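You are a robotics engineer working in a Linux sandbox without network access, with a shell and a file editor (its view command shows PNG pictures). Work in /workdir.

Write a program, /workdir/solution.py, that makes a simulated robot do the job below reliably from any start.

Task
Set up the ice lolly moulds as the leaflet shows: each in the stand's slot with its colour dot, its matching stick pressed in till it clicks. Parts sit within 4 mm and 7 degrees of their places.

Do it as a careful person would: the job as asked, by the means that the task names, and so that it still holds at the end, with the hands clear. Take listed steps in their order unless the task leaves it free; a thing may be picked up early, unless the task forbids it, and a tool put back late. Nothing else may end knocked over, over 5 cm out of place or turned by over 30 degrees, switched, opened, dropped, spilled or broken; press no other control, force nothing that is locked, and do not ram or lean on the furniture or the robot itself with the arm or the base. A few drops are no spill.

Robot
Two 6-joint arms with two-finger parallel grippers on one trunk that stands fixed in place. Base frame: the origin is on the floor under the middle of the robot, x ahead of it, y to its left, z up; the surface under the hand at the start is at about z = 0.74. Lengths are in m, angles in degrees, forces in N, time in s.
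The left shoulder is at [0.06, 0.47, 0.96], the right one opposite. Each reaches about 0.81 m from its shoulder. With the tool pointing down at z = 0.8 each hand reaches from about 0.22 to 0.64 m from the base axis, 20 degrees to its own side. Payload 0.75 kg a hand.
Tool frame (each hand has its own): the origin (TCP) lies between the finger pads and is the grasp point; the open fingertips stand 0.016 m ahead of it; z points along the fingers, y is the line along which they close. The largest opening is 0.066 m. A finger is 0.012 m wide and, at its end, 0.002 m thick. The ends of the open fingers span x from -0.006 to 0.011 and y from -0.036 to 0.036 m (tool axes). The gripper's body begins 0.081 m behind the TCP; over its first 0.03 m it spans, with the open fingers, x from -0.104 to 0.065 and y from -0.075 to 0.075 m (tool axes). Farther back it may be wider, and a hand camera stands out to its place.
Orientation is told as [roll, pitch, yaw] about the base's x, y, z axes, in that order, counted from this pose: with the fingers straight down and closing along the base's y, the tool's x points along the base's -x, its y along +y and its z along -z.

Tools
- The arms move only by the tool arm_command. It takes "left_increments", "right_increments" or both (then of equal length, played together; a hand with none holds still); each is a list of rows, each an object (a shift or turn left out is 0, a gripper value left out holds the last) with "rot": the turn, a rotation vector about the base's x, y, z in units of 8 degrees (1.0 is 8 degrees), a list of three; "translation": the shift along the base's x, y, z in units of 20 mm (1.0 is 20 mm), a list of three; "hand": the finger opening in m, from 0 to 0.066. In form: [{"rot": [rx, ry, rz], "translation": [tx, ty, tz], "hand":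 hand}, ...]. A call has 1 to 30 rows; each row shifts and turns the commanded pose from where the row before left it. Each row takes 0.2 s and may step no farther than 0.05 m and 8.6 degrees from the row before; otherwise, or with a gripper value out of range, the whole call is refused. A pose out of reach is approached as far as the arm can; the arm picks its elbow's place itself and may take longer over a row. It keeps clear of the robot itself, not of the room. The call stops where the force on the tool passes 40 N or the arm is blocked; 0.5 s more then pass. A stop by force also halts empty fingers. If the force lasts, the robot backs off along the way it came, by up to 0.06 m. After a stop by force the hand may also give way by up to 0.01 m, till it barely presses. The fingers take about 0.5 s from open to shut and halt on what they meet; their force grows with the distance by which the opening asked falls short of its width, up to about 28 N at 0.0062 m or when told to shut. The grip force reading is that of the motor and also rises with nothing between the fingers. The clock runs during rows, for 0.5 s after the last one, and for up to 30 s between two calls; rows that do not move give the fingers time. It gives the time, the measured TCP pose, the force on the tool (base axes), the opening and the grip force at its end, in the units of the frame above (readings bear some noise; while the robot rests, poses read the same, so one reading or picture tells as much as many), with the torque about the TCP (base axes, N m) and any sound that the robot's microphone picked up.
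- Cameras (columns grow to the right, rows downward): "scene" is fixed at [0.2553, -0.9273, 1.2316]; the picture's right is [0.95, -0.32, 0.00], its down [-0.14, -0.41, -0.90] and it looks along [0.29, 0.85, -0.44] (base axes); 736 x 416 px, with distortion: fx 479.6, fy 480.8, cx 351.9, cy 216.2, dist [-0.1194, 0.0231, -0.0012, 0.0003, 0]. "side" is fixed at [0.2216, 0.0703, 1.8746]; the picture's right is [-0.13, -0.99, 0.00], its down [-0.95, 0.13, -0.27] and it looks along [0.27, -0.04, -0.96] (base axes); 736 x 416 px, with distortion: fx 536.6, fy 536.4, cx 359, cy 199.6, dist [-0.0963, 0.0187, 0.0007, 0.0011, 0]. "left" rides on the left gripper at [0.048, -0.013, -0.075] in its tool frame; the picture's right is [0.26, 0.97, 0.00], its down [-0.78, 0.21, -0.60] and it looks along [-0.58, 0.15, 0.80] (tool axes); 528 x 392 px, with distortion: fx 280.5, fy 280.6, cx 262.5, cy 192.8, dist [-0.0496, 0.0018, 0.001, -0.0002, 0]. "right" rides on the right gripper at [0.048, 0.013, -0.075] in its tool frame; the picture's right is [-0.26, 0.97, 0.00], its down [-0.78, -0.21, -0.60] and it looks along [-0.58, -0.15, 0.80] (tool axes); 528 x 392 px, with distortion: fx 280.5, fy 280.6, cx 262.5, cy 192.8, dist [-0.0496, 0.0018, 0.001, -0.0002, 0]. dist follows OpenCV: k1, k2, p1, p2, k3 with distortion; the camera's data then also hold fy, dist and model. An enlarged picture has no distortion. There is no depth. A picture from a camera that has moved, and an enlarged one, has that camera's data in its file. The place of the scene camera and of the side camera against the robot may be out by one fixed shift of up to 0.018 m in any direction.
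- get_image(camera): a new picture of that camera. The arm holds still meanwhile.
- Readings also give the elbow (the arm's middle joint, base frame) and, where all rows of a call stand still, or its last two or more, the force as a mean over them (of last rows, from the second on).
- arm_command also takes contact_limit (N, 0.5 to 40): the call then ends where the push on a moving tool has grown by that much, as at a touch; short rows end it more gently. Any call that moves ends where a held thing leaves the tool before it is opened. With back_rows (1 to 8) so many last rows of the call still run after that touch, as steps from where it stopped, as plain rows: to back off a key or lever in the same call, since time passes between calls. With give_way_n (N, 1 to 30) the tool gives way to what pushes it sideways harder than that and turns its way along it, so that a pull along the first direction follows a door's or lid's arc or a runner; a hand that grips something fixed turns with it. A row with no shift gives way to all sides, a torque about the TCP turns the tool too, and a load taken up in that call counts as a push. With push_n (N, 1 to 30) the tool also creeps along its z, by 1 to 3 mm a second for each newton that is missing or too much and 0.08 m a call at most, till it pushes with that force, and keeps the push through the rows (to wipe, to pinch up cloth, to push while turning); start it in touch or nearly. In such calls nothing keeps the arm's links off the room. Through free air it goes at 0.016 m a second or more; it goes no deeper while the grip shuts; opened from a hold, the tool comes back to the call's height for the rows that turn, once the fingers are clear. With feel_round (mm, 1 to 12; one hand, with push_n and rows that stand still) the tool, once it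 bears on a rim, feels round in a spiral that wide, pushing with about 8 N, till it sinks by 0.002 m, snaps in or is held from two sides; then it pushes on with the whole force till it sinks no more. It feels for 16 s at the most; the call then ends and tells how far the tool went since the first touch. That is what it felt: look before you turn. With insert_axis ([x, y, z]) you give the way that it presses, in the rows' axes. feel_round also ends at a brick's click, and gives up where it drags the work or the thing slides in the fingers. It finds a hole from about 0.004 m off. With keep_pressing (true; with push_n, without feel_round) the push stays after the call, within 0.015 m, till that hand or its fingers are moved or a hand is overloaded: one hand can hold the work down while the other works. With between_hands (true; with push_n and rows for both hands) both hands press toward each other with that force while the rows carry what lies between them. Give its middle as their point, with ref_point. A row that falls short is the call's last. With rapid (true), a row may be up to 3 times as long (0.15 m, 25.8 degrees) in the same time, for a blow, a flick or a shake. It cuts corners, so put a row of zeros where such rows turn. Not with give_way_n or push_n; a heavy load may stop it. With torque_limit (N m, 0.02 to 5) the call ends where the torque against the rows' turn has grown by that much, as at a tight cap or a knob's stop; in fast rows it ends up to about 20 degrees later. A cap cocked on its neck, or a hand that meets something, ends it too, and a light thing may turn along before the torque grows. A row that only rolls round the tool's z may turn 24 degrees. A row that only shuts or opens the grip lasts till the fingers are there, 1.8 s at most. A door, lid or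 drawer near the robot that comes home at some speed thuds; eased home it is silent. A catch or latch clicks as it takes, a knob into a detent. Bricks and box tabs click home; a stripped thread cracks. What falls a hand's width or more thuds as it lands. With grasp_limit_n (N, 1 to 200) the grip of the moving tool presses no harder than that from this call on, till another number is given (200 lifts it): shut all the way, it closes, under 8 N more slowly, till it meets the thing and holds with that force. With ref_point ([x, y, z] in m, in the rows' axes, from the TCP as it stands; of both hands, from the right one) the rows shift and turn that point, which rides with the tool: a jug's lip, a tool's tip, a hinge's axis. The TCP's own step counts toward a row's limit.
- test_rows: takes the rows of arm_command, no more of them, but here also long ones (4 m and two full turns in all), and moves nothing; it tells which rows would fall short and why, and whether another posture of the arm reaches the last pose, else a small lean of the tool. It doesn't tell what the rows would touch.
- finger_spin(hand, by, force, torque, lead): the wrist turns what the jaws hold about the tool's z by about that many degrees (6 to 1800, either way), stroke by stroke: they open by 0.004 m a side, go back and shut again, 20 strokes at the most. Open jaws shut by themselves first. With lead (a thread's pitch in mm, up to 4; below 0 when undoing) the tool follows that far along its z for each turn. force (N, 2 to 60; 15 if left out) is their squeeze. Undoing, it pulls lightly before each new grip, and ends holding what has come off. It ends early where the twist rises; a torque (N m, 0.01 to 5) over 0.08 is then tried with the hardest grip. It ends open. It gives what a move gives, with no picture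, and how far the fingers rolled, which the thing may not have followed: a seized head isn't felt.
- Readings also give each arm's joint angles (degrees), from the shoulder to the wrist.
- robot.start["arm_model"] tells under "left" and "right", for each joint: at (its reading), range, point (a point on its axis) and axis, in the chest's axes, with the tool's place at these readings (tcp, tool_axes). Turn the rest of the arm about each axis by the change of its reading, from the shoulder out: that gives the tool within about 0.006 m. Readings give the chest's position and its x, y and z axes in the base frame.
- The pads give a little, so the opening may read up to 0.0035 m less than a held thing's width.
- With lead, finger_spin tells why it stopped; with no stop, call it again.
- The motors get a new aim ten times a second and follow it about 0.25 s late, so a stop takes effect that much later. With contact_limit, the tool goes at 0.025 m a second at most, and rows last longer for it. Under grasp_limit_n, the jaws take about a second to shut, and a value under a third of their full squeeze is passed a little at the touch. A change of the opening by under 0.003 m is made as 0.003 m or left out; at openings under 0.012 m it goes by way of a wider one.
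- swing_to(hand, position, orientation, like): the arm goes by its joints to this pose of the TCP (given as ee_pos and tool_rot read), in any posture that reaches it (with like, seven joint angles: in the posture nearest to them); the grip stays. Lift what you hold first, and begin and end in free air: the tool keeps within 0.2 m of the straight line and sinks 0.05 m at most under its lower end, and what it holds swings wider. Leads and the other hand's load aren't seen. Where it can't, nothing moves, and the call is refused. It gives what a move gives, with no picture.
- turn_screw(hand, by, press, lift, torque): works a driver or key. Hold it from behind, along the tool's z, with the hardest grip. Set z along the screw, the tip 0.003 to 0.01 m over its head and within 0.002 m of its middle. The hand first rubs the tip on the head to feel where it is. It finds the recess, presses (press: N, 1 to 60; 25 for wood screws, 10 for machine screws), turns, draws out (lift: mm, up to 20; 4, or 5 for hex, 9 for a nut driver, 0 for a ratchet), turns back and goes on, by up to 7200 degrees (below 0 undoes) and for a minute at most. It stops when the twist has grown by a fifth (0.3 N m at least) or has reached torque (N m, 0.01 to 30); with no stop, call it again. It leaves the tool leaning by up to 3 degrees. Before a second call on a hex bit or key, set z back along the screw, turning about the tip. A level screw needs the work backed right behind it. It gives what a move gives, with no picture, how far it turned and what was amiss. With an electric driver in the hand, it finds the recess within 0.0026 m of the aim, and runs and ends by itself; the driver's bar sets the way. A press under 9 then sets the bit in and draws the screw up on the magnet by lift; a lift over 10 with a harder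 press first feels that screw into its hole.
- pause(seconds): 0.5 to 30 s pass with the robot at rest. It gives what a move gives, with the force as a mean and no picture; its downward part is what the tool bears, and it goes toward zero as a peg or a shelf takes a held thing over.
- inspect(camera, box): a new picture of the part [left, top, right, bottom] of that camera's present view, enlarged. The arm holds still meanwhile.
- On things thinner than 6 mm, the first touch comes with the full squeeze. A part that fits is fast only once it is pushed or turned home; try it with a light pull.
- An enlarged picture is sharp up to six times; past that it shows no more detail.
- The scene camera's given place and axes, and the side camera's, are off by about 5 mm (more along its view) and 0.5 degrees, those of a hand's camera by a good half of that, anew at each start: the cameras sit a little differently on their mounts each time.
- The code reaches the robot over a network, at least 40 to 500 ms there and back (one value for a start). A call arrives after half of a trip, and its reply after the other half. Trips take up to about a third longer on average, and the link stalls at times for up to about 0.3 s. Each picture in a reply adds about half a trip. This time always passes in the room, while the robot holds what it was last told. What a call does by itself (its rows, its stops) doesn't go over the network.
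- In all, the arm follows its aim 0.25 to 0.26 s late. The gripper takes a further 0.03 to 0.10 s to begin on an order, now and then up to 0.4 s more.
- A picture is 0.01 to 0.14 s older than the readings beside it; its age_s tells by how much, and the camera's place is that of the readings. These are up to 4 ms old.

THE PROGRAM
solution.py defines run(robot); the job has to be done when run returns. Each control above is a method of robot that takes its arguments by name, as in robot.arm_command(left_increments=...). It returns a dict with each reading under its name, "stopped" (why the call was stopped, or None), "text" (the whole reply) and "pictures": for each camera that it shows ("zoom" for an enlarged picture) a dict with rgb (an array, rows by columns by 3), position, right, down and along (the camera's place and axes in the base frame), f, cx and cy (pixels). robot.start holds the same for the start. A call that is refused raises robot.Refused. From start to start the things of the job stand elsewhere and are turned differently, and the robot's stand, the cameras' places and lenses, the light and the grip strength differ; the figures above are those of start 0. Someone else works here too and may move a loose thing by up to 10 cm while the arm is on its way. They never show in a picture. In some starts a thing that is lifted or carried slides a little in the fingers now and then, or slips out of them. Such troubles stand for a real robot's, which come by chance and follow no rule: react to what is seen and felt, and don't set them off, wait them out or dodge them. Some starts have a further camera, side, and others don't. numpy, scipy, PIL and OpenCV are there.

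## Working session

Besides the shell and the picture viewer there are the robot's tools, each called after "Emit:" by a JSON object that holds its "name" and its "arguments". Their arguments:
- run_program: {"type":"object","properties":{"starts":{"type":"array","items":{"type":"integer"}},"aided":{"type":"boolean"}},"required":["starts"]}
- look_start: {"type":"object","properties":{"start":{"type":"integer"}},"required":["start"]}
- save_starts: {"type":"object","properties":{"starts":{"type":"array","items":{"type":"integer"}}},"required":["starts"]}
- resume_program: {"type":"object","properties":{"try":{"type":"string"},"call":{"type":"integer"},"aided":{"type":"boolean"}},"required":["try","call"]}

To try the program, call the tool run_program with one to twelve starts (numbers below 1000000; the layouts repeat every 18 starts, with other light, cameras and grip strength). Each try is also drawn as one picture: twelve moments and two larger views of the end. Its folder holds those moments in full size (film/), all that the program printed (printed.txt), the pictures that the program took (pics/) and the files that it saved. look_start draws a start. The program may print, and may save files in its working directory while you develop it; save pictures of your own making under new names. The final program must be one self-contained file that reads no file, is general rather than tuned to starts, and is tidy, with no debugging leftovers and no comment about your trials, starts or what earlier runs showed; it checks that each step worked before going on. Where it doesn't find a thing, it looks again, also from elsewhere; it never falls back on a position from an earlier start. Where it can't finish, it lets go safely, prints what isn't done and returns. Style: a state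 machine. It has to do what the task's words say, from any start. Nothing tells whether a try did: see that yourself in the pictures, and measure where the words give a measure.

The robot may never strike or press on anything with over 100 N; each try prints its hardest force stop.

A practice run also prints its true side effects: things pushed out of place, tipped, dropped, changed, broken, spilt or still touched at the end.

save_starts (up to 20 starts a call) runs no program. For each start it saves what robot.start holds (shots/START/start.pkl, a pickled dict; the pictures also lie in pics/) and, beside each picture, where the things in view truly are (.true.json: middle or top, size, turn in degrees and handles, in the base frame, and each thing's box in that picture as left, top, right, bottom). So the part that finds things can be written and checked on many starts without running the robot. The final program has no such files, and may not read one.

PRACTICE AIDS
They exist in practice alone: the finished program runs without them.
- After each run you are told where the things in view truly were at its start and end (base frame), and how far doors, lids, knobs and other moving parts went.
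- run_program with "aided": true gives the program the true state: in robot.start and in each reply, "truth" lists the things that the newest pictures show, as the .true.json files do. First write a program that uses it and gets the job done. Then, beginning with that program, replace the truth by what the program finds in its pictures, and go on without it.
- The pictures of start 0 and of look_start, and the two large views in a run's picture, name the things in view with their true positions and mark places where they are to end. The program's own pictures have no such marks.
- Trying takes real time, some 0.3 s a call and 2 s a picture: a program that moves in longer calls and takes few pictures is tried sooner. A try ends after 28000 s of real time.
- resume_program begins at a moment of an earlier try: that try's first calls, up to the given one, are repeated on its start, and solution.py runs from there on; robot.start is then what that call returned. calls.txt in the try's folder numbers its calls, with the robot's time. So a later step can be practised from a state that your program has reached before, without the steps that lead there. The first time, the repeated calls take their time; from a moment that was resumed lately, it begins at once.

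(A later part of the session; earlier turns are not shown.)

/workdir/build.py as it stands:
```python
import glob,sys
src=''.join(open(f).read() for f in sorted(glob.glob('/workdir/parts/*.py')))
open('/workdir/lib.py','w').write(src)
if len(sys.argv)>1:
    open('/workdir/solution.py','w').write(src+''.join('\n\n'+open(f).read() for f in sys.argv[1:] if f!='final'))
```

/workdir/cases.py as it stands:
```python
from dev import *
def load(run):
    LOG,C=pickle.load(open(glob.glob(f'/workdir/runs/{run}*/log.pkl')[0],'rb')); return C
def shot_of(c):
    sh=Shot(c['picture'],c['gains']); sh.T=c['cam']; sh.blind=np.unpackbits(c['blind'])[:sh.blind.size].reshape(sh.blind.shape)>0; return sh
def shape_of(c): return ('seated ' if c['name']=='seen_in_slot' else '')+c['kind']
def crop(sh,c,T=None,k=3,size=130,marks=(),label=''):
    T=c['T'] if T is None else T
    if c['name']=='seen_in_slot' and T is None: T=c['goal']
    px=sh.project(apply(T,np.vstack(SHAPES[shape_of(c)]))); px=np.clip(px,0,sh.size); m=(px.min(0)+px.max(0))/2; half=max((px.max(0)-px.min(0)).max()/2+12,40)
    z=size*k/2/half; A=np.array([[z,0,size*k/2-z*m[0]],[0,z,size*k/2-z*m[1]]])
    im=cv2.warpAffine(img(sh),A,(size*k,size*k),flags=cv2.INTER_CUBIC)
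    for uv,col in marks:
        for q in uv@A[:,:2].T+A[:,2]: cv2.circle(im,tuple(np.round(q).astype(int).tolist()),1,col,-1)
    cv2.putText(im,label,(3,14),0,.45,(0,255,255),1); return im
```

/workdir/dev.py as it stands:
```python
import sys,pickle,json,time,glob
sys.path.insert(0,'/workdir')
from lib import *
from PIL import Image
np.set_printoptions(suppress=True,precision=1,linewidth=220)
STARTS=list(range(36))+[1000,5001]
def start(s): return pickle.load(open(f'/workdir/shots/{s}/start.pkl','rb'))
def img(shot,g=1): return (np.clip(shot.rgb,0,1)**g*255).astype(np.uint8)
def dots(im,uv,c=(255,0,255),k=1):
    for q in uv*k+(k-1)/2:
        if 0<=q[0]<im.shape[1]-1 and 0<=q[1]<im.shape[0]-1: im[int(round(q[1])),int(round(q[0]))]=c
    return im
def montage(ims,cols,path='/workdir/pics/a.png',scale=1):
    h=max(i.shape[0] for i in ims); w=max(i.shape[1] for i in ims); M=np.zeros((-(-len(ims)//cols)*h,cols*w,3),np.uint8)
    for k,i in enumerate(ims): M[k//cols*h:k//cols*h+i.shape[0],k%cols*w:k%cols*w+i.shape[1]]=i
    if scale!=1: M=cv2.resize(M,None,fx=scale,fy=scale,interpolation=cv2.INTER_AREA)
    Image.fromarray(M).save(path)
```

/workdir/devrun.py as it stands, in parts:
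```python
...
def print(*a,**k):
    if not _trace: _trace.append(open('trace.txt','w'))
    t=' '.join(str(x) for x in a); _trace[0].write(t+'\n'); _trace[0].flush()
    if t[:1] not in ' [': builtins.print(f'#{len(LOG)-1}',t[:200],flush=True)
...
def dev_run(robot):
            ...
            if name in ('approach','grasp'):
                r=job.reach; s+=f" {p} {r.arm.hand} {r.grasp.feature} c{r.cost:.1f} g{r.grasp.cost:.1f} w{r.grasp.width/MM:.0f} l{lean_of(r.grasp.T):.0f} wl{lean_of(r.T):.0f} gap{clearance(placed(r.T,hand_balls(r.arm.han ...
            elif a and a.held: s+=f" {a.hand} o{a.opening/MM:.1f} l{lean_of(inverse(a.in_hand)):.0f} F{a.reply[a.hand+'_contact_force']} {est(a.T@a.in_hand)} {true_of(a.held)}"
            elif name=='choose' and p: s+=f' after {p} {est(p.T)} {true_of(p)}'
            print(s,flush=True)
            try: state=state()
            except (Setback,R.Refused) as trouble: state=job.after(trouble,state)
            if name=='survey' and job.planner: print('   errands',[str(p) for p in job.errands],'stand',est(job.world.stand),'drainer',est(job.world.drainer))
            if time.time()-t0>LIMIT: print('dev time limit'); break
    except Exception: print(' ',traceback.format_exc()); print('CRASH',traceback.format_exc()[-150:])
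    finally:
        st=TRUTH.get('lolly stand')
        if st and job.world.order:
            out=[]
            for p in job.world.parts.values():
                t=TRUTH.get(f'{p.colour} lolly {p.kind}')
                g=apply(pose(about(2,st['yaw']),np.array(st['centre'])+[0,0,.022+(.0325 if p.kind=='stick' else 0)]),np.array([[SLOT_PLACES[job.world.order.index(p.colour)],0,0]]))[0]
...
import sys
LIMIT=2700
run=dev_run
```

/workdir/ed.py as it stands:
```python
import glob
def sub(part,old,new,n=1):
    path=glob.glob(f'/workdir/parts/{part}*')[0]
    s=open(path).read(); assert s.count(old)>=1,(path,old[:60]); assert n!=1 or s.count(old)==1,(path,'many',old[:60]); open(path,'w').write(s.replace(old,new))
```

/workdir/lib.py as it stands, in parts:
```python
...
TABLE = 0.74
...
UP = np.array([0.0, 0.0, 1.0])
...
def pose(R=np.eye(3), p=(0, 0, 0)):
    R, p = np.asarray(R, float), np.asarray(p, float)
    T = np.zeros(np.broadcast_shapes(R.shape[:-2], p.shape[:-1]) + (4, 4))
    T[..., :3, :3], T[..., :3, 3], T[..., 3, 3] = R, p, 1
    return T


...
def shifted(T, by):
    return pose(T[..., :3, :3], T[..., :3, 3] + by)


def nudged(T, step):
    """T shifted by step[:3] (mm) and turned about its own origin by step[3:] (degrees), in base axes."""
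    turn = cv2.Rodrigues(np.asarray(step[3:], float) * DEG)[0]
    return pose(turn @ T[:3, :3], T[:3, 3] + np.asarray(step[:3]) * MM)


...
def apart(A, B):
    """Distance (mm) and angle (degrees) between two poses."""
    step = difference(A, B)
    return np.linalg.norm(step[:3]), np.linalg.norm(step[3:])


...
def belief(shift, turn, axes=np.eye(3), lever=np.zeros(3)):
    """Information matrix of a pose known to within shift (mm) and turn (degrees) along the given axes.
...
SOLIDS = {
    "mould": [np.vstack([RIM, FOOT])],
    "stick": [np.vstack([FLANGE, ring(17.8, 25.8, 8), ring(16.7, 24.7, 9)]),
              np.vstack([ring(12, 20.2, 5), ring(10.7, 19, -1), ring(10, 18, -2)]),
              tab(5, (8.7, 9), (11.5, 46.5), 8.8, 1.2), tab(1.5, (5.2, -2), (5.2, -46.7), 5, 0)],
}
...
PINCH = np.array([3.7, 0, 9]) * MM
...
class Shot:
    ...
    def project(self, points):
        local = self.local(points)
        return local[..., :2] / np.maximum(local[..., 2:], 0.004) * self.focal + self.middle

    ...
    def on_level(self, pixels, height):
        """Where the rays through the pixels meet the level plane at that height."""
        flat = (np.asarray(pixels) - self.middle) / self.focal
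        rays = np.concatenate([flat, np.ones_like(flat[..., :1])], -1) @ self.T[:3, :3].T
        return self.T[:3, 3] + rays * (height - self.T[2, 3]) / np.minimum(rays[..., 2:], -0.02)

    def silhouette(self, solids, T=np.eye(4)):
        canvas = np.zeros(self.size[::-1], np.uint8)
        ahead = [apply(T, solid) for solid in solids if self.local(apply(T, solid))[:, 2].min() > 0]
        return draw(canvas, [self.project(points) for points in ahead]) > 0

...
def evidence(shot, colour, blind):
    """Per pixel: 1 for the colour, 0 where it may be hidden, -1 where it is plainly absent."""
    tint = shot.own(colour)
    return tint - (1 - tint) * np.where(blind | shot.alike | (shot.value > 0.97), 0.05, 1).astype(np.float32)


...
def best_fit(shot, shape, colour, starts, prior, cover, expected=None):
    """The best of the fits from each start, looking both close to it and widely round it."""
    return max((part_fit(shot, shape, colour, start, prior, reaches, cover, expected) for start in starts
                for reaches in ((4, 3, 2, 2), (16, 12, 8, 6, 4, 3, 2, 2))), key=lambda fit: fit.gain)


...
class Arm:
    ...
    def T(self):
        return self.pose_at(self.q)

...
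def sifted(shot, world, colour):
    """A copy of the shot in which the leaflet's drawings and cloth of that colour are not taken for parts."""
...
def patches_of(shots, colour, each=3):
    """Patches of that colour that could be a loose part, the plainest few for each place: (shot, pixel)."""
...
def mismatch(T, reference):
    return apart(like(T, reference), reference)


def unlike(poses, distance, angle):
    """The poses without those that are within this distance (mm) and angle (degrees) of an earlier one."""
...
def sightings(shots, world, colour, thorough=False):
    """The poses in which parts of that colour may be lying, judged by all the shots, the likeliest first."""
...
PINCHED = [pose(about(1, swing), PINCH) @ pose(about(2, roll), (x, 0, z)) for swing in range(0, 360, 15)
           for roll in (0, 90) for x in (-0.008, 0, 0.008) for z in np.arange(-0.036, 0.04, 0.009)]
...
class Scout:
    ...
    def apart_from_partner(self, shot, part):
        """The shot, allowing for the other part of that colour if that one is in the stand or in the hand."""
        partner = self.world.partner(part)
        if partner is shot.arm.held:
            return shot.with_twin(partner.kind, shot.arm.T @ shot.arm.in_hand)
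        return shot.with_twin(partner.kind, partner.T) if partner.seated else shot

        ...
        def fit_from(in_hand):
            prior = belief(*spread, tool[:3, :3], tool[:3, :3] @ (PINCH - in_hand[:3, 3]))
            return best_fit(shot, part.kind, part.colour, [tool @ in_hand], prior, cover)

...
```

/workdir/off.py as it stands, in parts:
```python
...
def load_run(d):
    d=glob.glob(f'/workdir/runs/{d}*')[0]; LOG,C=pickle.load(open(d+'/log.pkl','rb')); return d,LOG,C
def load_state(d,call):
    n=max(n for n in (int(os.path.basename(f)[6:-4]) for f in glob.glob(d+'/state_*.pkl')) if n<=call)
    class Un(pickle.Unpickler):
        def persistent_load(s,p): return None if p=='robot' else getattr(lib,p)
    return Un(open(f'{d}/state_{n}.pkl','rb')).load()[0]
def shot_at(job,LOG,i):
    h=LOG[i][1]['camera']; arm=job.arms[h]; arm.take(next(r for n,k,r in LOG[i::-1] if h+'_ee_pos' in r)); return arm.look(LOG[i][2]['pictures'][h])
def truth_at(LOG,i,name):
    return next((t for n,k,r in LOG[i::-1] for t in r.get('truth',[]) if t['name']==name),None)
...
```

```bash
cd /workdir && cat t29.py; python - <<'EOF'
from off import *
d,LOG,C=load_run('023_start2')
print([(i,c['call'],c['name'][:9]) for i,c in enumerate(C) if 300<=c['call']<=325 or 480<=c['call']<=495])
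EOF
```

```text
from t24 import *
C=load(sys.argv[1]); ims=[]
for call in map(int,sys.argv[2:]):
  for i,c in enumerate(C):
    if c['call']==call and c['name']!='stand_seen':
        ok,T,f=run_case(c); f0=FITS[0]
        print(i,call,c['name'],ok,[(round(float(g.score),2),int(g.length)) for g in FITS])
        ims+=[crop(f0.shot,c,T=f0.T,marks=marks(f0,c),label=f'{call} first {f0.score:.2f}')]
        if f is not f0: ims+=[crop(f.shot,c,T=f.T,marks=marks(f,c),label=f'{call} {f.score:.2f}')]
montage(ims,4)
[(78, 302, 'recognise'), (79, 304, 'still_the'), (80, 310, 'seen_in_h'), (81, 312, 'seen_in_h'), (82, 314, 'seen_in_h'), (83, 316, 'seen_in_h'), (84, 318, 'seen_in_h'), (85, 321, 'seen_in_h'), (86, 323, 'seen_in_h'), (87, 325, 'seen_in_h'), (134, 486, 'stand_see'), (135, 486, 'seen_in_s'), (136, 486, 'stand_see'), (137, 486, 'seen_in_s'), (138, 486, 'stand_see'), (139, 486, 'seen_in_s'), (140, 488, 'stand_see'), (141, 488, 'seen_in_s')]
```

```bash
cd /workdir && python t29.py 023_start2 310 312 314 316 323 325 | cut -c1-260; python t24.py 023_start2 135 137 139 141 | cut -c1-200; python t29.py 023_start2 310 312 314 316 323 325 >/dev/null
```

```text
80 310 seen_in_hand False [(0.41, 111), (0.16, 112), (0.14, 96), (0.5, 64), (0.41, 95), (0.1, 52), (0.46, 110), (0.51, 98), (0.49, 108), (0.02, 106), (0.1, 169), (0.31, 157), (-0.12, 66), (0.39, 126), (0.09, 150)]
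81 312 seen_in_hand True [(0.35, 98), (0.17, 94), (0.1, 100), (0.56, 51), (0.56, 91), (0.47, 108), (0.14, 52), (0.76, 95), (0.61, 59), (-0.11, 120), (-0.01, 110), (0.4, 86), (0.61, 100), (-0.12, 78), (0.34, 118)]
82 314 seen_in_hand True [(0.68, 96), (0.7, 100), (0.24, 91), (0.31, 116), (0.55, 64), (0.42, 106), (0.36, 97), (0.54, 102), (-0.14, 82), (0.29, 146), (0.47, 58), (0.27, 165), (0.14, 131), (0.59, 79), (0.07, 133)]
83 316 seen_in_hand False [(-0.03, 156), (0.19, 179), (0.18, 207), (0.08, 177), (-0.01, 169), (-0.06, 207), (-0.22, 181), (-0.09, 197), (-0.08, 163), (-0.05, 178), (-0.17, 201), (-0.17, 164), (-0.09, 153), (-0.11, 193), (-0.39, 137)]
86 323 seen_in_hand False [(-0.01, 160), (0.12, 195), (0.16, 206), (0.33, 172), (0.06, 167), (-0.13, 159), (-0.01, 152), (-0.08, 188), (-0.1, 151), (-0.18, 161), (0.05, 159), (-0.08, 208), (-0.18, 167), (-0.06, 112), (-0.16, 193)]
87 325 seen_in_hand True [(0.93, 204)]
135 seen_in_slot gs True s0.85 L192 n2 [ 2.3  1.1 -2.1] -0
137 seen_in_slot gs False s0.37 L166 n1 [ 3.2  2.3 -2.9] -8
139 seen_in_slot gs True s0.83 L198 n2 [ 4.1 -1.1 -2.5] 1
141 seen_in_slot gs True s0.98 L204 n2 [ 1.8 -0.2 -1.1] -0
1.1263642311096191
```

View /workdir/pics/a.png

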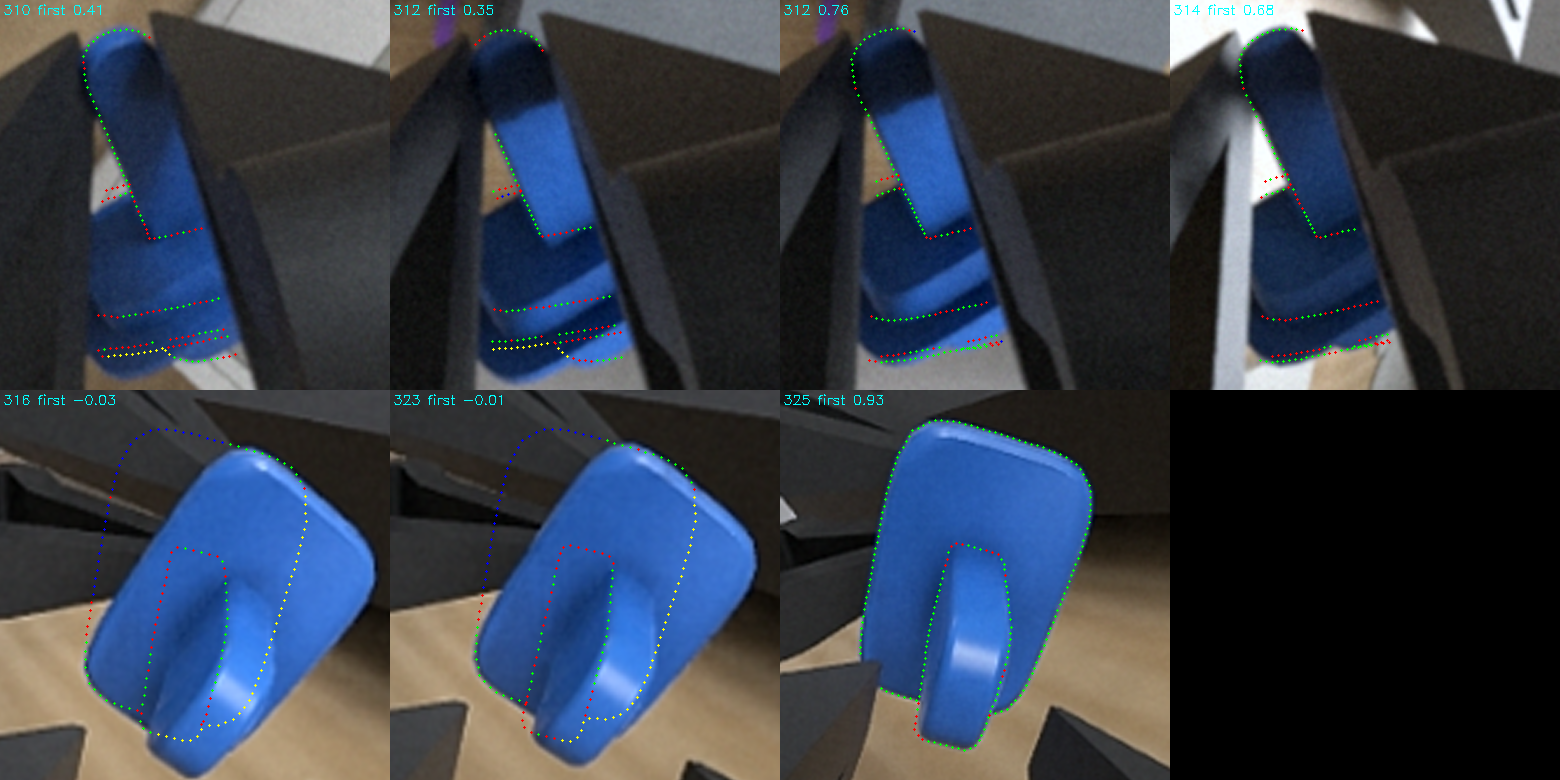

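```bash
cd /workdir && python - <<'EOF'
from ed import sub
sub('80','''        def fit_from(in_hand):
            prior = belief(*spread, tool[:3, :3], tool[:3, :3] @ (PINCH - in_hand[:3, 3]))
            return best_fit(shot, part.kind, part.colour, [tool @ in_hand], prior, cover)

        fit = fit_from(arm.in_hand)
        if fit.score < 0.8:
            proof = evidence(shot, part.colour, cover)
            guesses = sorted(PINCHED, key=lambda guess: -proof[shot.silhouette(SOLIDS[part.kind], tool @ guess)].sum())
            guesses = [shifted(arm.in_hand, slide * UP) for slide in (0.005, 0.01)] + unlike(guesses[:80], 10, 20)[:12]
            rivals = [rival for rival in map(fit_from, guesses) if rival.score > 0.7]
            fit = max([fit] + rivals, key=lambda rival: rival.gain - sum(mismatch(rival.T, tool @ arm.in_hand)) / 2)
''','''        def fit_from(in_hand, least=0):
            prior = belief(*np.maximum(spread, least), tool[:3, :3], tool[:3, :3] @ (PINCH - in_hand[:3, 3]))
            return best_fit(shot, part.kind, part.colour, [tool @ in_hand], prior, cover)

        def likeliest(guesses):
            proof = evidence(shot, part.colour, cover)
            return sorted(guesses, key=lambda guess: -proof[shot.silhouette(SOLIDS[part.kind], tool @ guess)].sum())

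        fit = fit_from(arm.in_hand)
        if fit.score < 0.8:
            guesses = [shifted(arm.in_hand, slide * UP) for slide in (0.005, 0.01)]
            rivals = [fit_from(guess) for guess in guesses + unlike(likeliest(PINCHED)[:80], 10, 20)[:12]]
            rivals += [fit_from(guess, [[2], [6]]) for guess in unlike(likeliest(SLIPS @ arm.in_hand)[:40], 6, 12)[:8]]
            fit = max([fit] + [rival for rival in rivals if rival.score > 0.7],
                      key=lambda rival: rival.gain - sum(mismatch(rival.T, tool @ arm.in_hand)) / 2)
''')
sub('80','''for x in (-0.008, 0, 0.008) for z in np.arange(-0.036, 0.04, 0.009)]
''','''for x in (-0.008, 0, 0.008) for z in np.arange(-0.036, 0.04, 0.009)]
# Ways in which it can be askew there.
SLIPS = np.array([nudged(pose(p=PINCH), step) @ pose(p=-PINCH)
                  for step in itertools.product((-6, 0, 6), [0], (0, 6), *[(-18, 0, 18)] * 3)])
''')
EOF
python build.py; python t29.py 023_start2 310 312 314 316 323 | sed 's/\[.*), (\(.*\), (\(.*\), (\(.*\), (\(.*\), (\(.*\), (\(.*\), (\(.*\), (/ \1 \2 \3 \4 \5 \6 \7 /' | cut -c1-260
```

```text
80 310 seen_in_hand False  0.58, 106) 0.5, 108) 0.41, 108) 0.35, 111) 0.23, 114) 0.22, 110) 0.11, 117) 0.13, 113)]
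81 312 seen_in_hand True  0.9, 103) 0.92, 102) 0.92, 103) 0.54, 112) 0.04, 112) 0.14, 114) 0.25, 116) 0.24, 102)]
82 314 seen_in_hand True  0.63, 100) 0.54, 108) 0.67, 98) 0.68, 104) 0.6, 96) 0.25, 105) 0.46, 103) 0.23, 108)]
83 316 seen_in_hand True  0.94, 206) 0.62, 195) 0.02, 205) 0.08, 160) 0.03, 111) -0.13, 165) -0.23, 94) -0.29, 139)]
86 323 seen_in_hand True  0.93, 206) 0.93, 205) 0.54, 202) 0.13, 160) 0.17, 205) -0.07, 122) -0.21, 100) -0.15, 217)]
```

View /workdir/pics/a.png

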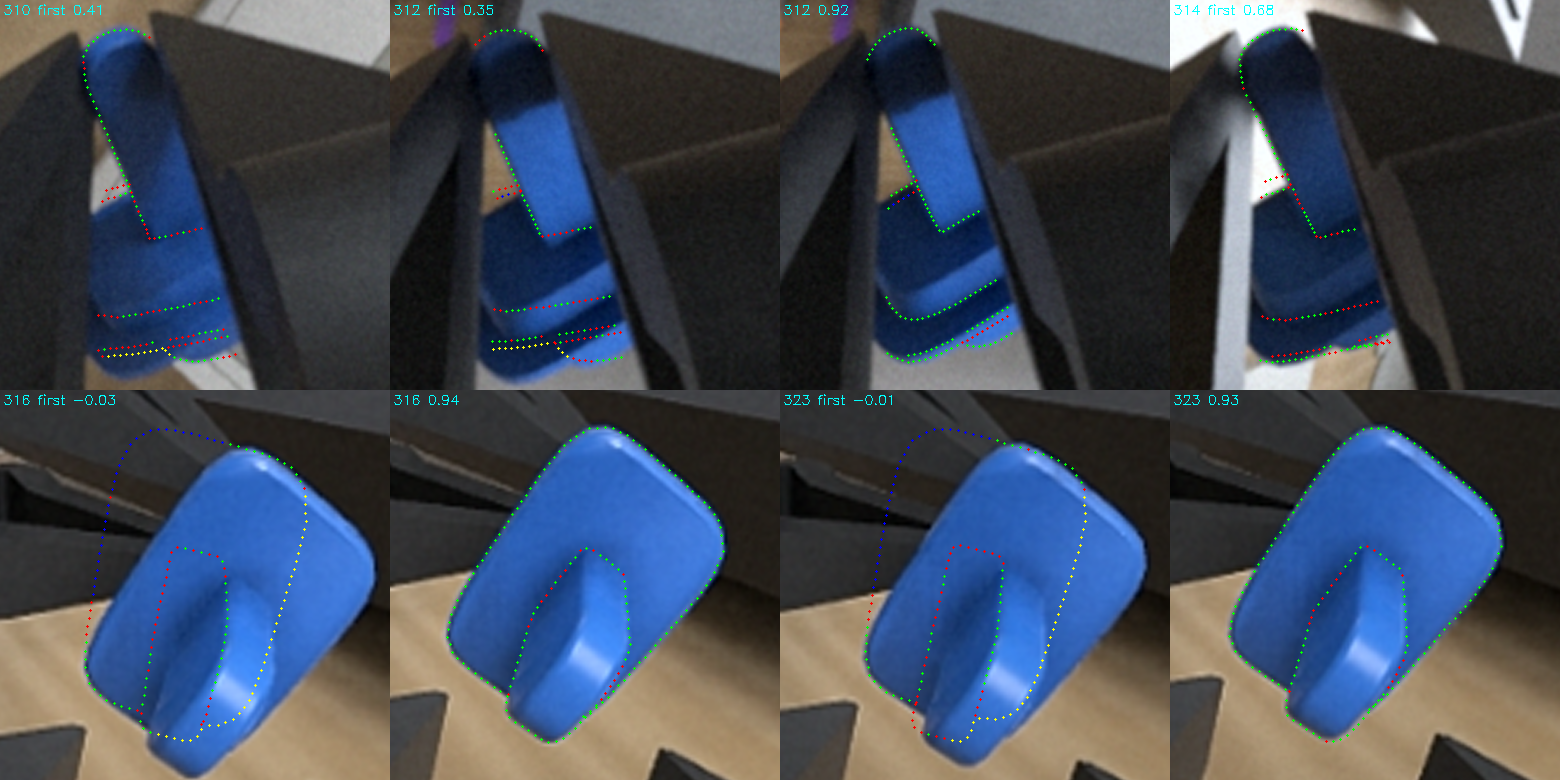

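```bash
cd /workdir && python - <<'EOF'
from ed import sub
sub('80','''            if guess.kind == part.kind and all(apart(other.T, guess.T)[0] > 30 for other in found[:k]):
''','''            expected = np.linalg.norm(guess.T[:3, 3] - place) < 0.1 and not self.world.occupied(guess.T[:3, 3])
            if guess.kind == part.kind and (expected or guess.quality > 0.7) and all(
                    apart(other.T, guess.T)[0] > 30 for other in found[:k]):
''')
sub('80','''        shots = [self.apart_from_partner(shot, part) for shot in shots]
        leads = [guess.T[:3, 3] for guess in sightings(shots, world, part.colour) if guess.kind == part.kind][:2]
        leads += [shot.on_level(pixel, TABLE + 0.025) for shot, pixel in patches_of(shots, world, part.colour, 1)][:4]
''','''        shots = [sifted(self.apart_from_partner(shot, part), world, part.colour) for shot in shots]
        leads = [guess.T[:3, 3] for guess in sightings(shots, world, part.colour) if guess.kind == part.kind][:2]
        leads += [shot.on_level(pixel, TABLE + 0.025) for shot, pixel in patches_of(shots, part.colour, 1)]
        leads = sorted(leads, key=world.occupied)[:5]
''')
sub('60','''    def move_stand(self, T):''','''    def occupied(self, place):
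        return any(np.linalg.norm(part.T[:3, 3] - place) < 0.03 for part in self.parts.values() if part.T is not None)

    def move_stand(self, T):''')
EOF
sed -i 's/^LIMIT=2700/LIMIT=12000/; s/if time.time()-t0>LIMIT:/if time.time()-t0>LIMIT or len(LOG)>1500:/' devrun.py
python build.py devrun.py && python -c "
import ast;ast.parse(open('solution.py').read())" && python -m pyflakes lib.py 2>&1 | head; free -m
```

```text
python3.13: No module named pyflakes
               total        used        free      shared  buff/cache   available
Mem:            3984         376        3174          13         663        3608
Swap:              0           0           0
```

Emit:
{"name": "run_program", "arguments": {"starts": [4,5,6,7], "aided": true}}

```text
start 4: the program ran to its end; ended at 1418 s after 783 calls; force stops 1, the hardest at 43 N; side effects: none; picture: runs/026_start4/film.png
truly, at the start (base frame, m): lolly stand middle [0.495, -0.05, 0.762], turned -90.0 degrees; red lolly mould middle [0.689, 0.254, 0.754], turned -27.0 degrees; orange lolly mould middle [0.593, 0.41, 0.777], turned 156.0 degrees; yellow lolly mould middle [0.555, 0.176, 0.785], turned -144.0 degrees; green lolly mould middle [0.545, 0.416, 0.762], turned -20.0 degrees; blue lolly mould middle [0.368, 0.158, 0.754], turned -159.0 degrees; purple lolly mould middle [0.372, 0.327, 0.754], turned -39.0 degrees; red lolly stick middle [0.399, -0.175, 0.76], turned -61.0 degrees; orange lolly stick middle [0.614, -0.128, 0.76], turned -9.0 degrees; yellow lolly stick middle [0.402, -0.273, 0.76], turned 127.0 degrees; green lolly stick middle [0.465, -0.503, 0.76], turned 155.0 degrees; blue lolly stick middle [0.618, -0.395, 0.768], turned -165.0 degrees; purple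 lolly stick middle [0.674, -0.339, 0.759], turned -165.0 degrees; grey drainer middle [0.545, -0.35, 0.771], turned -90.0 degrees
truly, at the end (base frame, m): lolly stand middle [0.495, -0.05, 0.762], turned -90.0 degrees; red lolly mould middle [0.496, 0.028, 0.784], turned 90.0 degrees; orange lolly mould middle [0.495, -0.18, 0.784], turned 90.0 degrees; yellow lolly mould middle [0.494, -0.077, 0.784], turned -90.0 degrees; green lolly mould middle [0.494, 0.08, 0.784], turned -90.0 degrees; blue lolly mould middle [0.494, -0.024, 0.784], turned 90.0 degrees; purple lolly mould middle [0.495, -0.127, 0.784], turned 90.0 degrees; red lolly stick middle [0.496, 0.028, 0.817], turned 90.0 degrees; orange lolly stick middle [0.495, -0.18, 0.817], turned 91.0 degrees; yellow lolly stick middle [0.494, -0.077, 0.817], turned -91.0 degrees; green lolly stick middle [0.494, 0.08, 0.817], turned -90.0 degrees; blue lolly stick middle [0.628, -0.395, 0.768], turned -164.0 degrees; purple lolly stick middle [0.495, -0.127, 0.817], turned 89.0 degrees; white cake box right side middle [0.368, 0.599, 0.741], turned to -0.0 degrees (shut 90.0, open 0.0); grey drainer middle [0.554, -0.351, 0.771], turned -89.0 degrees; white cake box right front ear middle [0.261, 0.599, 0.741], turned to -0.0 degrees (shut 90.0, open 0.0)
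truly, parts that move: white cake box right lid wing turns from 90 (shut) to 0 (open) degrees: 0 at the start, 0 to 0 on the way, 0 at the end; white cake box right back ear turns from 90 (shut) to 0 (open) degrees: 0 at the start, 0 to 0 on the way, 0 at the end; white cake box right side turns from 90 (shut) to 0 (open) degrees: -0 at the start, -0 to -0 on the way, -0 at the end; white cake box right front ear turns from 90 (shut) to 0 (open) degrees: -0 at the start, -0 to -0 on the way, -0 at the end; white cake box lid turns from 90 (shut) to 0 (open) degrees: 0 at the start, 0 to 0 on the way, 0 at the end
#476 blue stick, approach: it does not lie as expected
#521 blue stick, approach: it does not lie as expected
#531 blue stick, approach: it does not lie as expected
#554 blue stick, grasp: stopped in row 6 (right hand): the force on the tool passed its limit at 43 N (the readings are from after the stop); the commanded pose is now the measured one
#560 blue stick, approach: it does not lie as expected
#605 blue stick, approach: it does not lie as expected
#614 blue stick, approach: it does not lie as expected
#783 Not done: blue stick
#783 END 1243s gm 1/0 rm 1/0 bm 1/0 ym 1/0 pm 1/0 om 0/0 gs 1/0 rs 1/0 bs 397/109 ys 1/0 ps 1/0 os 0/0

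start 5: the program ran to its end; ended at 1072 s after 592 calls; force stops 0; side effects: none; picture: runs/026_start5/film.png
truly, at the start (base frame, m): lolly stand middle [0.456, -0.053, 0.762], turned -82.0 degrees; red lolly mould middle [0.58, 0.189, 0.785], turned 26.0 degrees; orange lolly mould middle [0.618, 0.103, 0.777], turned -73.0 degrees; yellow lolly mould middle [0.452, 0.173, 0.785], turned 93.0 degrees; green lolly mould middle [0.33, 0.158, 0.777], turned -126.0 degrees; blue lolly mould middle [0.312, 0.304, 0.777], turned -148.0 degrees; purple lolly mould middle [0.446, 0.446, 0.777], turned 73.0 degrees; red lolly stick middle [0.687, -0.334, 0.76], turned -70.0 degrees; orange lolly stick middle [0.555, -0.027, 0.76], turned 37.0 degrees; yellow lolly stick middle [0.441, -0.496, 0.76], turned 140.0 degrees; green lolly stick middle [0.403, -0.355, 0.76], turned -158.0 degrees; blue lolly stick middle [0.498, -0.362, 0.804], turned -91.0 degrees; purple lolly stick middle [0.677, -0.466, 0.76], turned 19.0 degrees; grey drainer middle [0.546, -0.363, 0.771], turned -91.0 degrees; square white board middle [0.545, 0.25, 0.744], turned -90.0 degrees
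truly, at the end (base frame, m): lolly stand middle [0.457, -0.055, 0.762], turned -82.0 degrees; red lolly mould middle [0.447, 0.022, 0.784], turned -82.0 degrees; orange lolly mould middle [0.473, -0.184, 0.784], turned -83.0 degrees; yellow lolly mould middle [0.46, -0.081, 0.784], turned 98.0 degrees; green lolly mould middle [0.439, 0.074, 0.784], turned -83.0 degrees; blue lolly mould middle [0.454, -0.03, 0.784], turned -83.0 degrees; purple lolly mould middle [0.468, -0.132, 0.784], turned 98.0 degrees; red lolly stick middle [0.447, 0.022, 0.817], turned 98.0 degrees; orange lolly stick middle [0.473, -0.184, 0.817], turned 98.0 degrees; yellow lolly stick middle [0.46, -0.081, 0.817], turned -82.0 degrees; green lolly stick middle [0.439, 0.074, 0.817], turned -83.0 degrees; blue lolly stick middle [0.454, -0.03, 0.817], turned -83.0 degrees; purple lolly stick middle [0.468, -0.132, 0.817], turned 97.0 degrees; grey drainer middle [0.546, -0.363, 0.771], turned -91.0 degrees; white cake box right side middle [0.368, 0.599, 0.741], turned to -0.0 degrees (shut 90.0, open 0.0); white cake box right front ear middle [0.261, 0.6, 0.741], turned to -0.0 degrees (shut 90.0, open 0.0)
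truly, parts that move: white cake box right lid wing turns from 90 (shut) to 0 (open) degrees: 0 at the start, 0 to 0 on the way, 0 at the end; white cake box right back ear turns from 90 (shut) to 0 (open) degrees: 0 at the start, 0 to 0 on the way, 0 at the end; white cake box right side turns from 90 (shut) to 0 (open) degrees: -0 at the start, -0 to -0 on the way, -0 at the end; white cake box right front ear turns from 90 (shut) to 0 (open) degrees: -0 at the start, -0 to -0 on the way, -0 at the end
#54 orange stick, grasp: stopped in row 6 (right hand): the held thing left the tool; the commanded pose is now the measured one
#592 All six moulds and sticks are in place.
#592 END 938s gm 0/0 rm 1/0 bm 1/0 ym 1/0 pm 0/0 om 2/0 gs 1/0 rs 1/0 bs 1/0 ys 1/0 ps 1/0 os 2/0

start 6: the program ran to its end; ended at 1025 s after 546 calls; force stops 0; side effects: none; picture: runs/026_start6/film.png
truly, at the start (base frame, m): lolly stand middle [0.486, 0.054, 0.762], turned -90.0 degrees; red lolly mould middle [0.477, 0.371, 0.785], turned -45.0 degrees; orange lolly mould middle [0.419, 0.51, 0.777], turned 112.0 degrees; yellow lolly mould middle [0.457, 0.296, 0.785], turned 115.0 degrees; green lolly mould middle [0.689, 0.483, 0.754], turned 53.0 degrees; blue lolly mould middle [0.748, 0.407, 0.777], turned -39.0 degrees; purple lolly mould middle [0.534, 0.264, 0.785], turned -122.0 degrees; red lolly stick middle [0.577, -0.039, 0.76], turned 158.0 degrees; orange lolly stick middle [0.402, -0.303, 0.76], turned -135.0 degrees; yellow lolly stick middle [0.558, -0.399, 0.76], turned -25.0 degrees; green lolly stick middle [0.383, -0.112, 0.76], turned 157.0 degrees; blue lolly stick middle [0.441, -0.195, 0.768], turned 4.0 degrees; purple lolly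 stick middle [0.638, -0.336, 0.768], turned -124.0 degrees; grey drainer middle [0.535, -0.246, 0.771], turned -90.0 degrees; folded orange t-shirt middle [0.505, -0.525, 0.771], turned -89.0 degrees; folded grey t-shirt middle [0.515, -0.521, 0.75], turned -91.0 degrees
truly, at the end (base frame, m): lolly stand middle [0.486, 0.053, 0.762], turned -90.0 degrees; red lolly mould middle [0.487, 0.131, 0.784], turned -90.0 degrees; orange lolly mould middle [0.486, -0.076, 0.784], turned 90.0 degrees; yellow lolly mould middle [0.485, 0.027, 0.784], turned 90.0 degrees; green lolly mould middle [0.486, 0.183, 0.784], turned 90.0 degrees; blue lolly mould middle [0.486, 0.079, 0.784], turned -91.0 degrees; purple lolly mould middle [0.486, -0.025, 0.784], turned 89.0 degrees; red lolly stick middle [0.487, 0.131, 0.817], turned 90.0 degrees; orange lolly stick middle [0.486, -0.076, 0.817], turned -90.0 degrees; yellow lolly stick middle [0.485, 0.027, 0.817], turned -91.0 degrees; green lolly stick middle [0.486, 0.183, 0.817], turned -90.0 degrees; blue lolly stick middle [0.486, 0.079, 0.817], turned 89.0 degrees; purple lolly stick middle [0.486, -0.025, 0.817], turned -91.0 degrees; folded orange t-shirt middle [0.505, -0.525, 0.771], turned -89.0 degrees; folded grey t-shirt middle [0.515, -0.521, 0.75], turned -91.0 degrees; square white board middle [0.545, 0.35, 0.744], turned -90.0 degrees
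truly, parts that move: white cake box right side turns from 90 (shut) to 0 (open) degrees: -0 at the start, -0 to -0 on the way, -0 at the end; white cake box right front ear turns from 90 (shut) to 0 (open) degrees: -0 at the start, -0 to -0 on the way, -0 at the end; white cake box right lid wing turns from 90 (shut) to 0 (open) degrees: 0 at the start, 0 to 0 on the way, 0 at the end; white cake box right back ear turns from 90 (shut) to 0 (open) degrees: 0 at the start, 0 to 0 on the way, 0 at the end
#546 All six moulds and sticks are in place.
#546 END 917s gm 0/0 rm 1/0 bm 0/0 ym 1/0 pm 0/0 om 1/0 gs 0/0 rs 1/0 bs 0/0 ys 1/0 ps 0/0 os 1/0

start 7: the program ran to its end; ended at 1209 s after 665 calls; force stops 1, the hardest at 40 N; side effects: none; picture: runs/026_start7/film.png
truly, at the start (base frame, m): lolly stand middle [0.494, 0.046, 0.762], turned -88.0 degrees; red lolly mould middle [0.615, 0.585, 0.777], turned -120.0 degrees; orange lolly mould middle [0.606, 0.342, 0.785], turned -124.0 degrees; yellow lolly mould middle [0.38, 0.459, 0.777], turned -48.0 degrees; green lolly mould middle [0.646, 0.511, 0.754], turned 83.0 degrees; blue lolly mould middle [0.55, 0.254, 0.785], turned 96.0 degrees; purple lolly mould middle [0.386, 0.28, 0.754], turned 0.0 degrees; red lolly stick middle [0.638, -0.294, 0.768], turned -121.0 degrees; orange lolly stick middle [0.421, -0.19, 0.76], turned 174.0 degrees; yellow lolly stick middle [0.421, -0.302, 0.76], turned 163.0 degrees; green lolly stick middle [0.595, -0.096, 0.759], turned -80.0 degrees; blue lolly stick middle [0.558, -0.383, 0.764], turned -158.0 degrees; purple lolly stick middle [0.578, 0.032, 0.76], turned 151.0 degrees; square white board middle [0.545, 0.35, 0.744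], turned -90.0 degrees; grey drainer middle [0.545, -0.25, 0.771], turned -90.0 degrees; white cake box right back ear middle [0.473, 0.7, 0.741], turned to 0.0 degrees (shut 90.0, open 0.0)
truly, at the end (base frame, m): lolly stand middle [0.492, 0.047, 0.762], turned -87.0 degrees; red lolly mould middle [0.488, 0.124, 0.784], turned 93.0 degrees; orange lolly mould middle [0.499, -0.083, 0.784], turned -87.0 degrees; yellow lolly mould middle [0.494, 0.022, 0.784], turned -87.0 degrees; green lolly mould middle [0.486, 0.177, 0.784], turned -87.0 degrees; blue lolly mould middle [0.491, 0.073, 0.784], turned 94.0 degrees; purple lolly mould middle [0.497, -0.031, 0.784], turned 93.0 degrees; red lolly stick middle [0.488, 0.124, 0.817], turned 92.0 degrees; orange lolly stick middle [0.499, -0.083, 0.817], turned -87.0 degrees; yellow lolly stick middle [0.494, 0.022, 0.817], turned -88.0 degrees; green lolly stick middle [0.486, 0.177, 0.817], turned -88.0 degrees; blue lolly stick middle [0.491, 0.073, 0.817], turned -87.0 degrees; purple lolly stick middle [0.497, -0.031, 0.817], turned -88.0 degrees; folded orange t-shirt middle [0.505, -0.524, 0.771], turned -89.0 degrees; folded grey t-shirt middle [0.515, -0.52, 0.75], turned -91.0 degrees; square white board middle [0.545, 0.35, 0.744], turned -90.0 degrees
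truly, parts that move: white cake box right back ear turns from 90 (shut) to 0 (open) degrees: 0 at the start, 0 to 0 on the way, 0 at the end; white cake box right side turns from 90 (shut) to 0 (open) degrees: -0 at the start, -0 to -0 on the way, -0 at the end; white cake box right front ear turns from 90 (shut) to 0 (open) degrees: -0 at the start, -0 to -0 on the way, -0 at the end; white cake box right lid wing turns from 90 (shut) to 0 (open) degrees: 0 at the start, 0 to 0 on the way, 0 at the end; white cake box lid turns from 90 (shut) to 0 (open) degrees: 0 at the start, 0 to 0 on the way, 0 at the end
#333 red stick, approach: it does not lie as expected
#352 red stick, hand_over: stopped in row 8 (right hand): the force on the tool passed its limit at 40 N (the readings are from after the stop); the commanded pose is now the measured one
#357 red stick, hand_over: stopped in row 1 (right hand): the held thing left the tool; the commanded pose is now the measured one
#368 blue stick, approach: it does not lie as expected
#463 yellow stick, approach: it does not lie as expected
#576 orange stick, approach: it does not lie as expected
#665 All six moulds and sticks are in place.
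#665 END 1068s gm 1/0 rm 1/0 bm 0/0 ym 1/0 pm 1/0 om 0/0 gs 1/0 rs 1/0 bs 1/0 ys 1/0 ps 1/0 os 1/0
```

```bash
cd /workdir; grep -n -E 'blue stick|errands' runs/026_start4/trace.txt | cut -c1-200 | head -40; python - <<'EOF'
from off import *
d,LOG,C=load_run('026_start4')
print([(c['call'],c['name'][:5],c['ok']) for i,c in enumerate(C) if c.get('colour')=='blue' and c.get('kind')=='stick'])
print([i for i,(n,k,r) in enumerate(LOG) if n=='get_image' and 474<i<562])
EOF
```

```text
2:   errands [] stand [504, -48, 784] 0 -90 drainer [554, -348, 802] 0 0
5:     study blue stick [ 626. -395.  770.] False None true [618, -395, 768] 109 -165 # 80
6:     study blue stick [371. 164. 765.] False None true [618, -395, 768] 109 -165 # 88
7:     study blue stick [ 554. -348.  762.] True [624, -393, 772] 109 -125 true [618, -395, 768] 109 -165 # 95
8:[95 200s] choose after blue stick [624, -393, 772] 109 -125 true [618, -395, 768] 109 -165
292:[473 772s] approach blue stick right blade c5.8 g1.0 w11 l95 wl20 gap7 [624, -393, 772] 109 -125 true [618, -395, 768] 109 -165
294:blue stick, approach: it does not lie as expected
296:[477 779s] choose after blue stick None true [618, -395, 768] 109 -165
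298:     study blue stick [ 624. -393.  765.] False None true [618, -395, 768] 109 -165 # 483
299:     study blue stick [ 628. -394.  767.] True [625, -363, 747] 12 136 true [618, -395, 768] 109 -165 # 519
300:[519 836s] choose after blue stick [625, -363, 747] 12 136 true [618, -395, 768] 109 -165
301:[519 839s] approach blue stick right handle c19.0 g1.6 w22 l30 wl35 gap-6 [625, -363, 747] 12 136 true [618, -395, 768] 109 -165
303:blue stick, approach: it does not lie as expected
305:[522 845s] choose after blue stick None true [618, -395, 768] 109 -165
307:     study blue stick [ 625. -363.  765.] True [627, -393, 770] 109 28 true [618, -395, 768] 109 -165 # 529
308:[529 858s] choose after blue stick [627, -393, 770] 109 28 true [618, -395, 768] 109 -165
309:[529 859s] approach blue stick right blade c5.3 g1.0 w11 l100 wl10 gap9 [627, -393, 770] 109 28 true [618, -395, 768] 109 -165
311:blue stick, approach: it does not lie as expected
313:[532 865s] choose after blue stick None true [618, -395, 768] 109 -165
315:     study blue stick [ 627. -393.  765.] True [625, -394, 772] 104 104 true [618, -395, 768] 109 -165 # 539
316:[539 878s] choose after blue stick [625, -394, 772] 104 104 true [618, -395, 768] 109 -165
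317:[539 880s] approach blue stick right blade c19.2 g1.0 w3 l105 wl14 gap-5 [625, -394, 772] 104 104 true [618, -395, 768] 109 -165
319:[542 888s] grasp blue stick right blade c18.5 g1.2 w5 l100 wl2 gap-5 [633, -394, 773] 99 102 true [618, -395, 768] 109 -165
322:blue stick, grasp: stopped in row 6 (right hand): the force on the tool passed its limit at 43 N (the readings are from after the stop); the commanded pose is now the measured one
324:[558 910s] choose after blue stick [633, -392, 773] 99 103 true [628, -395, 768] 109 -164
325:[558 913s] approach blue stick right blade c18.7 g1.2 w5 l100 wl2 gap-5 [633, -392, 773] 99 103 true [628, -395, 768] 109 -164
327:blue stick, approach: it does not lie as expected
329:[561 917s] choose after blue stick None true [628, -395, 768] 109 -164
331:     study blue stick [ 633. -392.  765.] False None true [628, -395, 768] 109 -164 # 567
332:     study blue stick [ 638. -394.  766.] True [637, -393, 770] 109 15 true [628, -395, 768] 109 -164 # 603
333:[603 973s] choose after blue stick [637, -393, 770] 109 15 true [628, -395, 768] 109 -164
334:[603 974s] approach blue stick right blade c6.7 g1.0 w11 l95 wl14 gap5 [637, -393, 770] 109 15 true [628, -395, 768] 109 -164
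336:blue stick, approach: it does not lie as expected
338:[606 981s] choose after blue stick None true [628, -395, 768] 109 -164
340:     study blue stick [ 637. -393.  765.] True [634, -396, 773] 92 107 true [628, -395, 768] 109 -164 # 612
341:[612 992s] choose after blue stick [634, -396, 773] 92 107 true [628, -395, 768] 109 -164
342:[612 995s] approach blue stick right flange c32.3 g7.6 w55 l110 wl49 gap-4 [634, -396, 773] 92 107 true [628, -395, 768] 109 -164
344:blue stick, approach: it does not lie as expected
346:[615 1000s] choose after blue stick None true [628, -395, 768] 109 -164
494:Not done: blue stick
[(476, 'recog', False), (521, 'recog', False), (531, 'recog', False), (541, 'recog', True), (543, 'still', True), (560, 'recog', False), (605, 'recog', False), (614, 'recog', False)]
[476, 479, 481, 483, 486, 488, 490, 492, 494, 496, 498, 501, 503, 505, 507, 509, 511, 513, 515, 517, 519, 521, 524, 526, 529, 531, 534, 536, 539, 541, 543, 560]
```

```bash
cd /workdir && cat > t36.py <<'EOF'
from off import *
# crops round a truth-named thing:  run "blue lolly stick" ids...
d,LOG,C=load_run(sys.argv[1]); name=sys.argv[2]; ids=list(map(int,sys.argv[3:])); job=load_state(d,max(ids[0],60)); ims=[]
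for i in ids:
    s=shot_at(job,LOG,i); t=truth_at(LOG,i,name); x,y=np.clip(s.project(np.array(t['centre'])).astype(int)-[130,100],0,[528-260,392-200])
    im=cv2.resize(img(s,.7)[y:y+200,x:x+260],None,fx=1.5,fy=1.5); cv2.putText(im,str(i),(3,14),0,.5,(255,0,255),1); ims.append(im)
montage(ims,4)
EOF
python t36.py 026_start4 "blue lolly stick" 91 93 95 476 479 481 483 531 534 536 541 543
```

```text
(no output)
```

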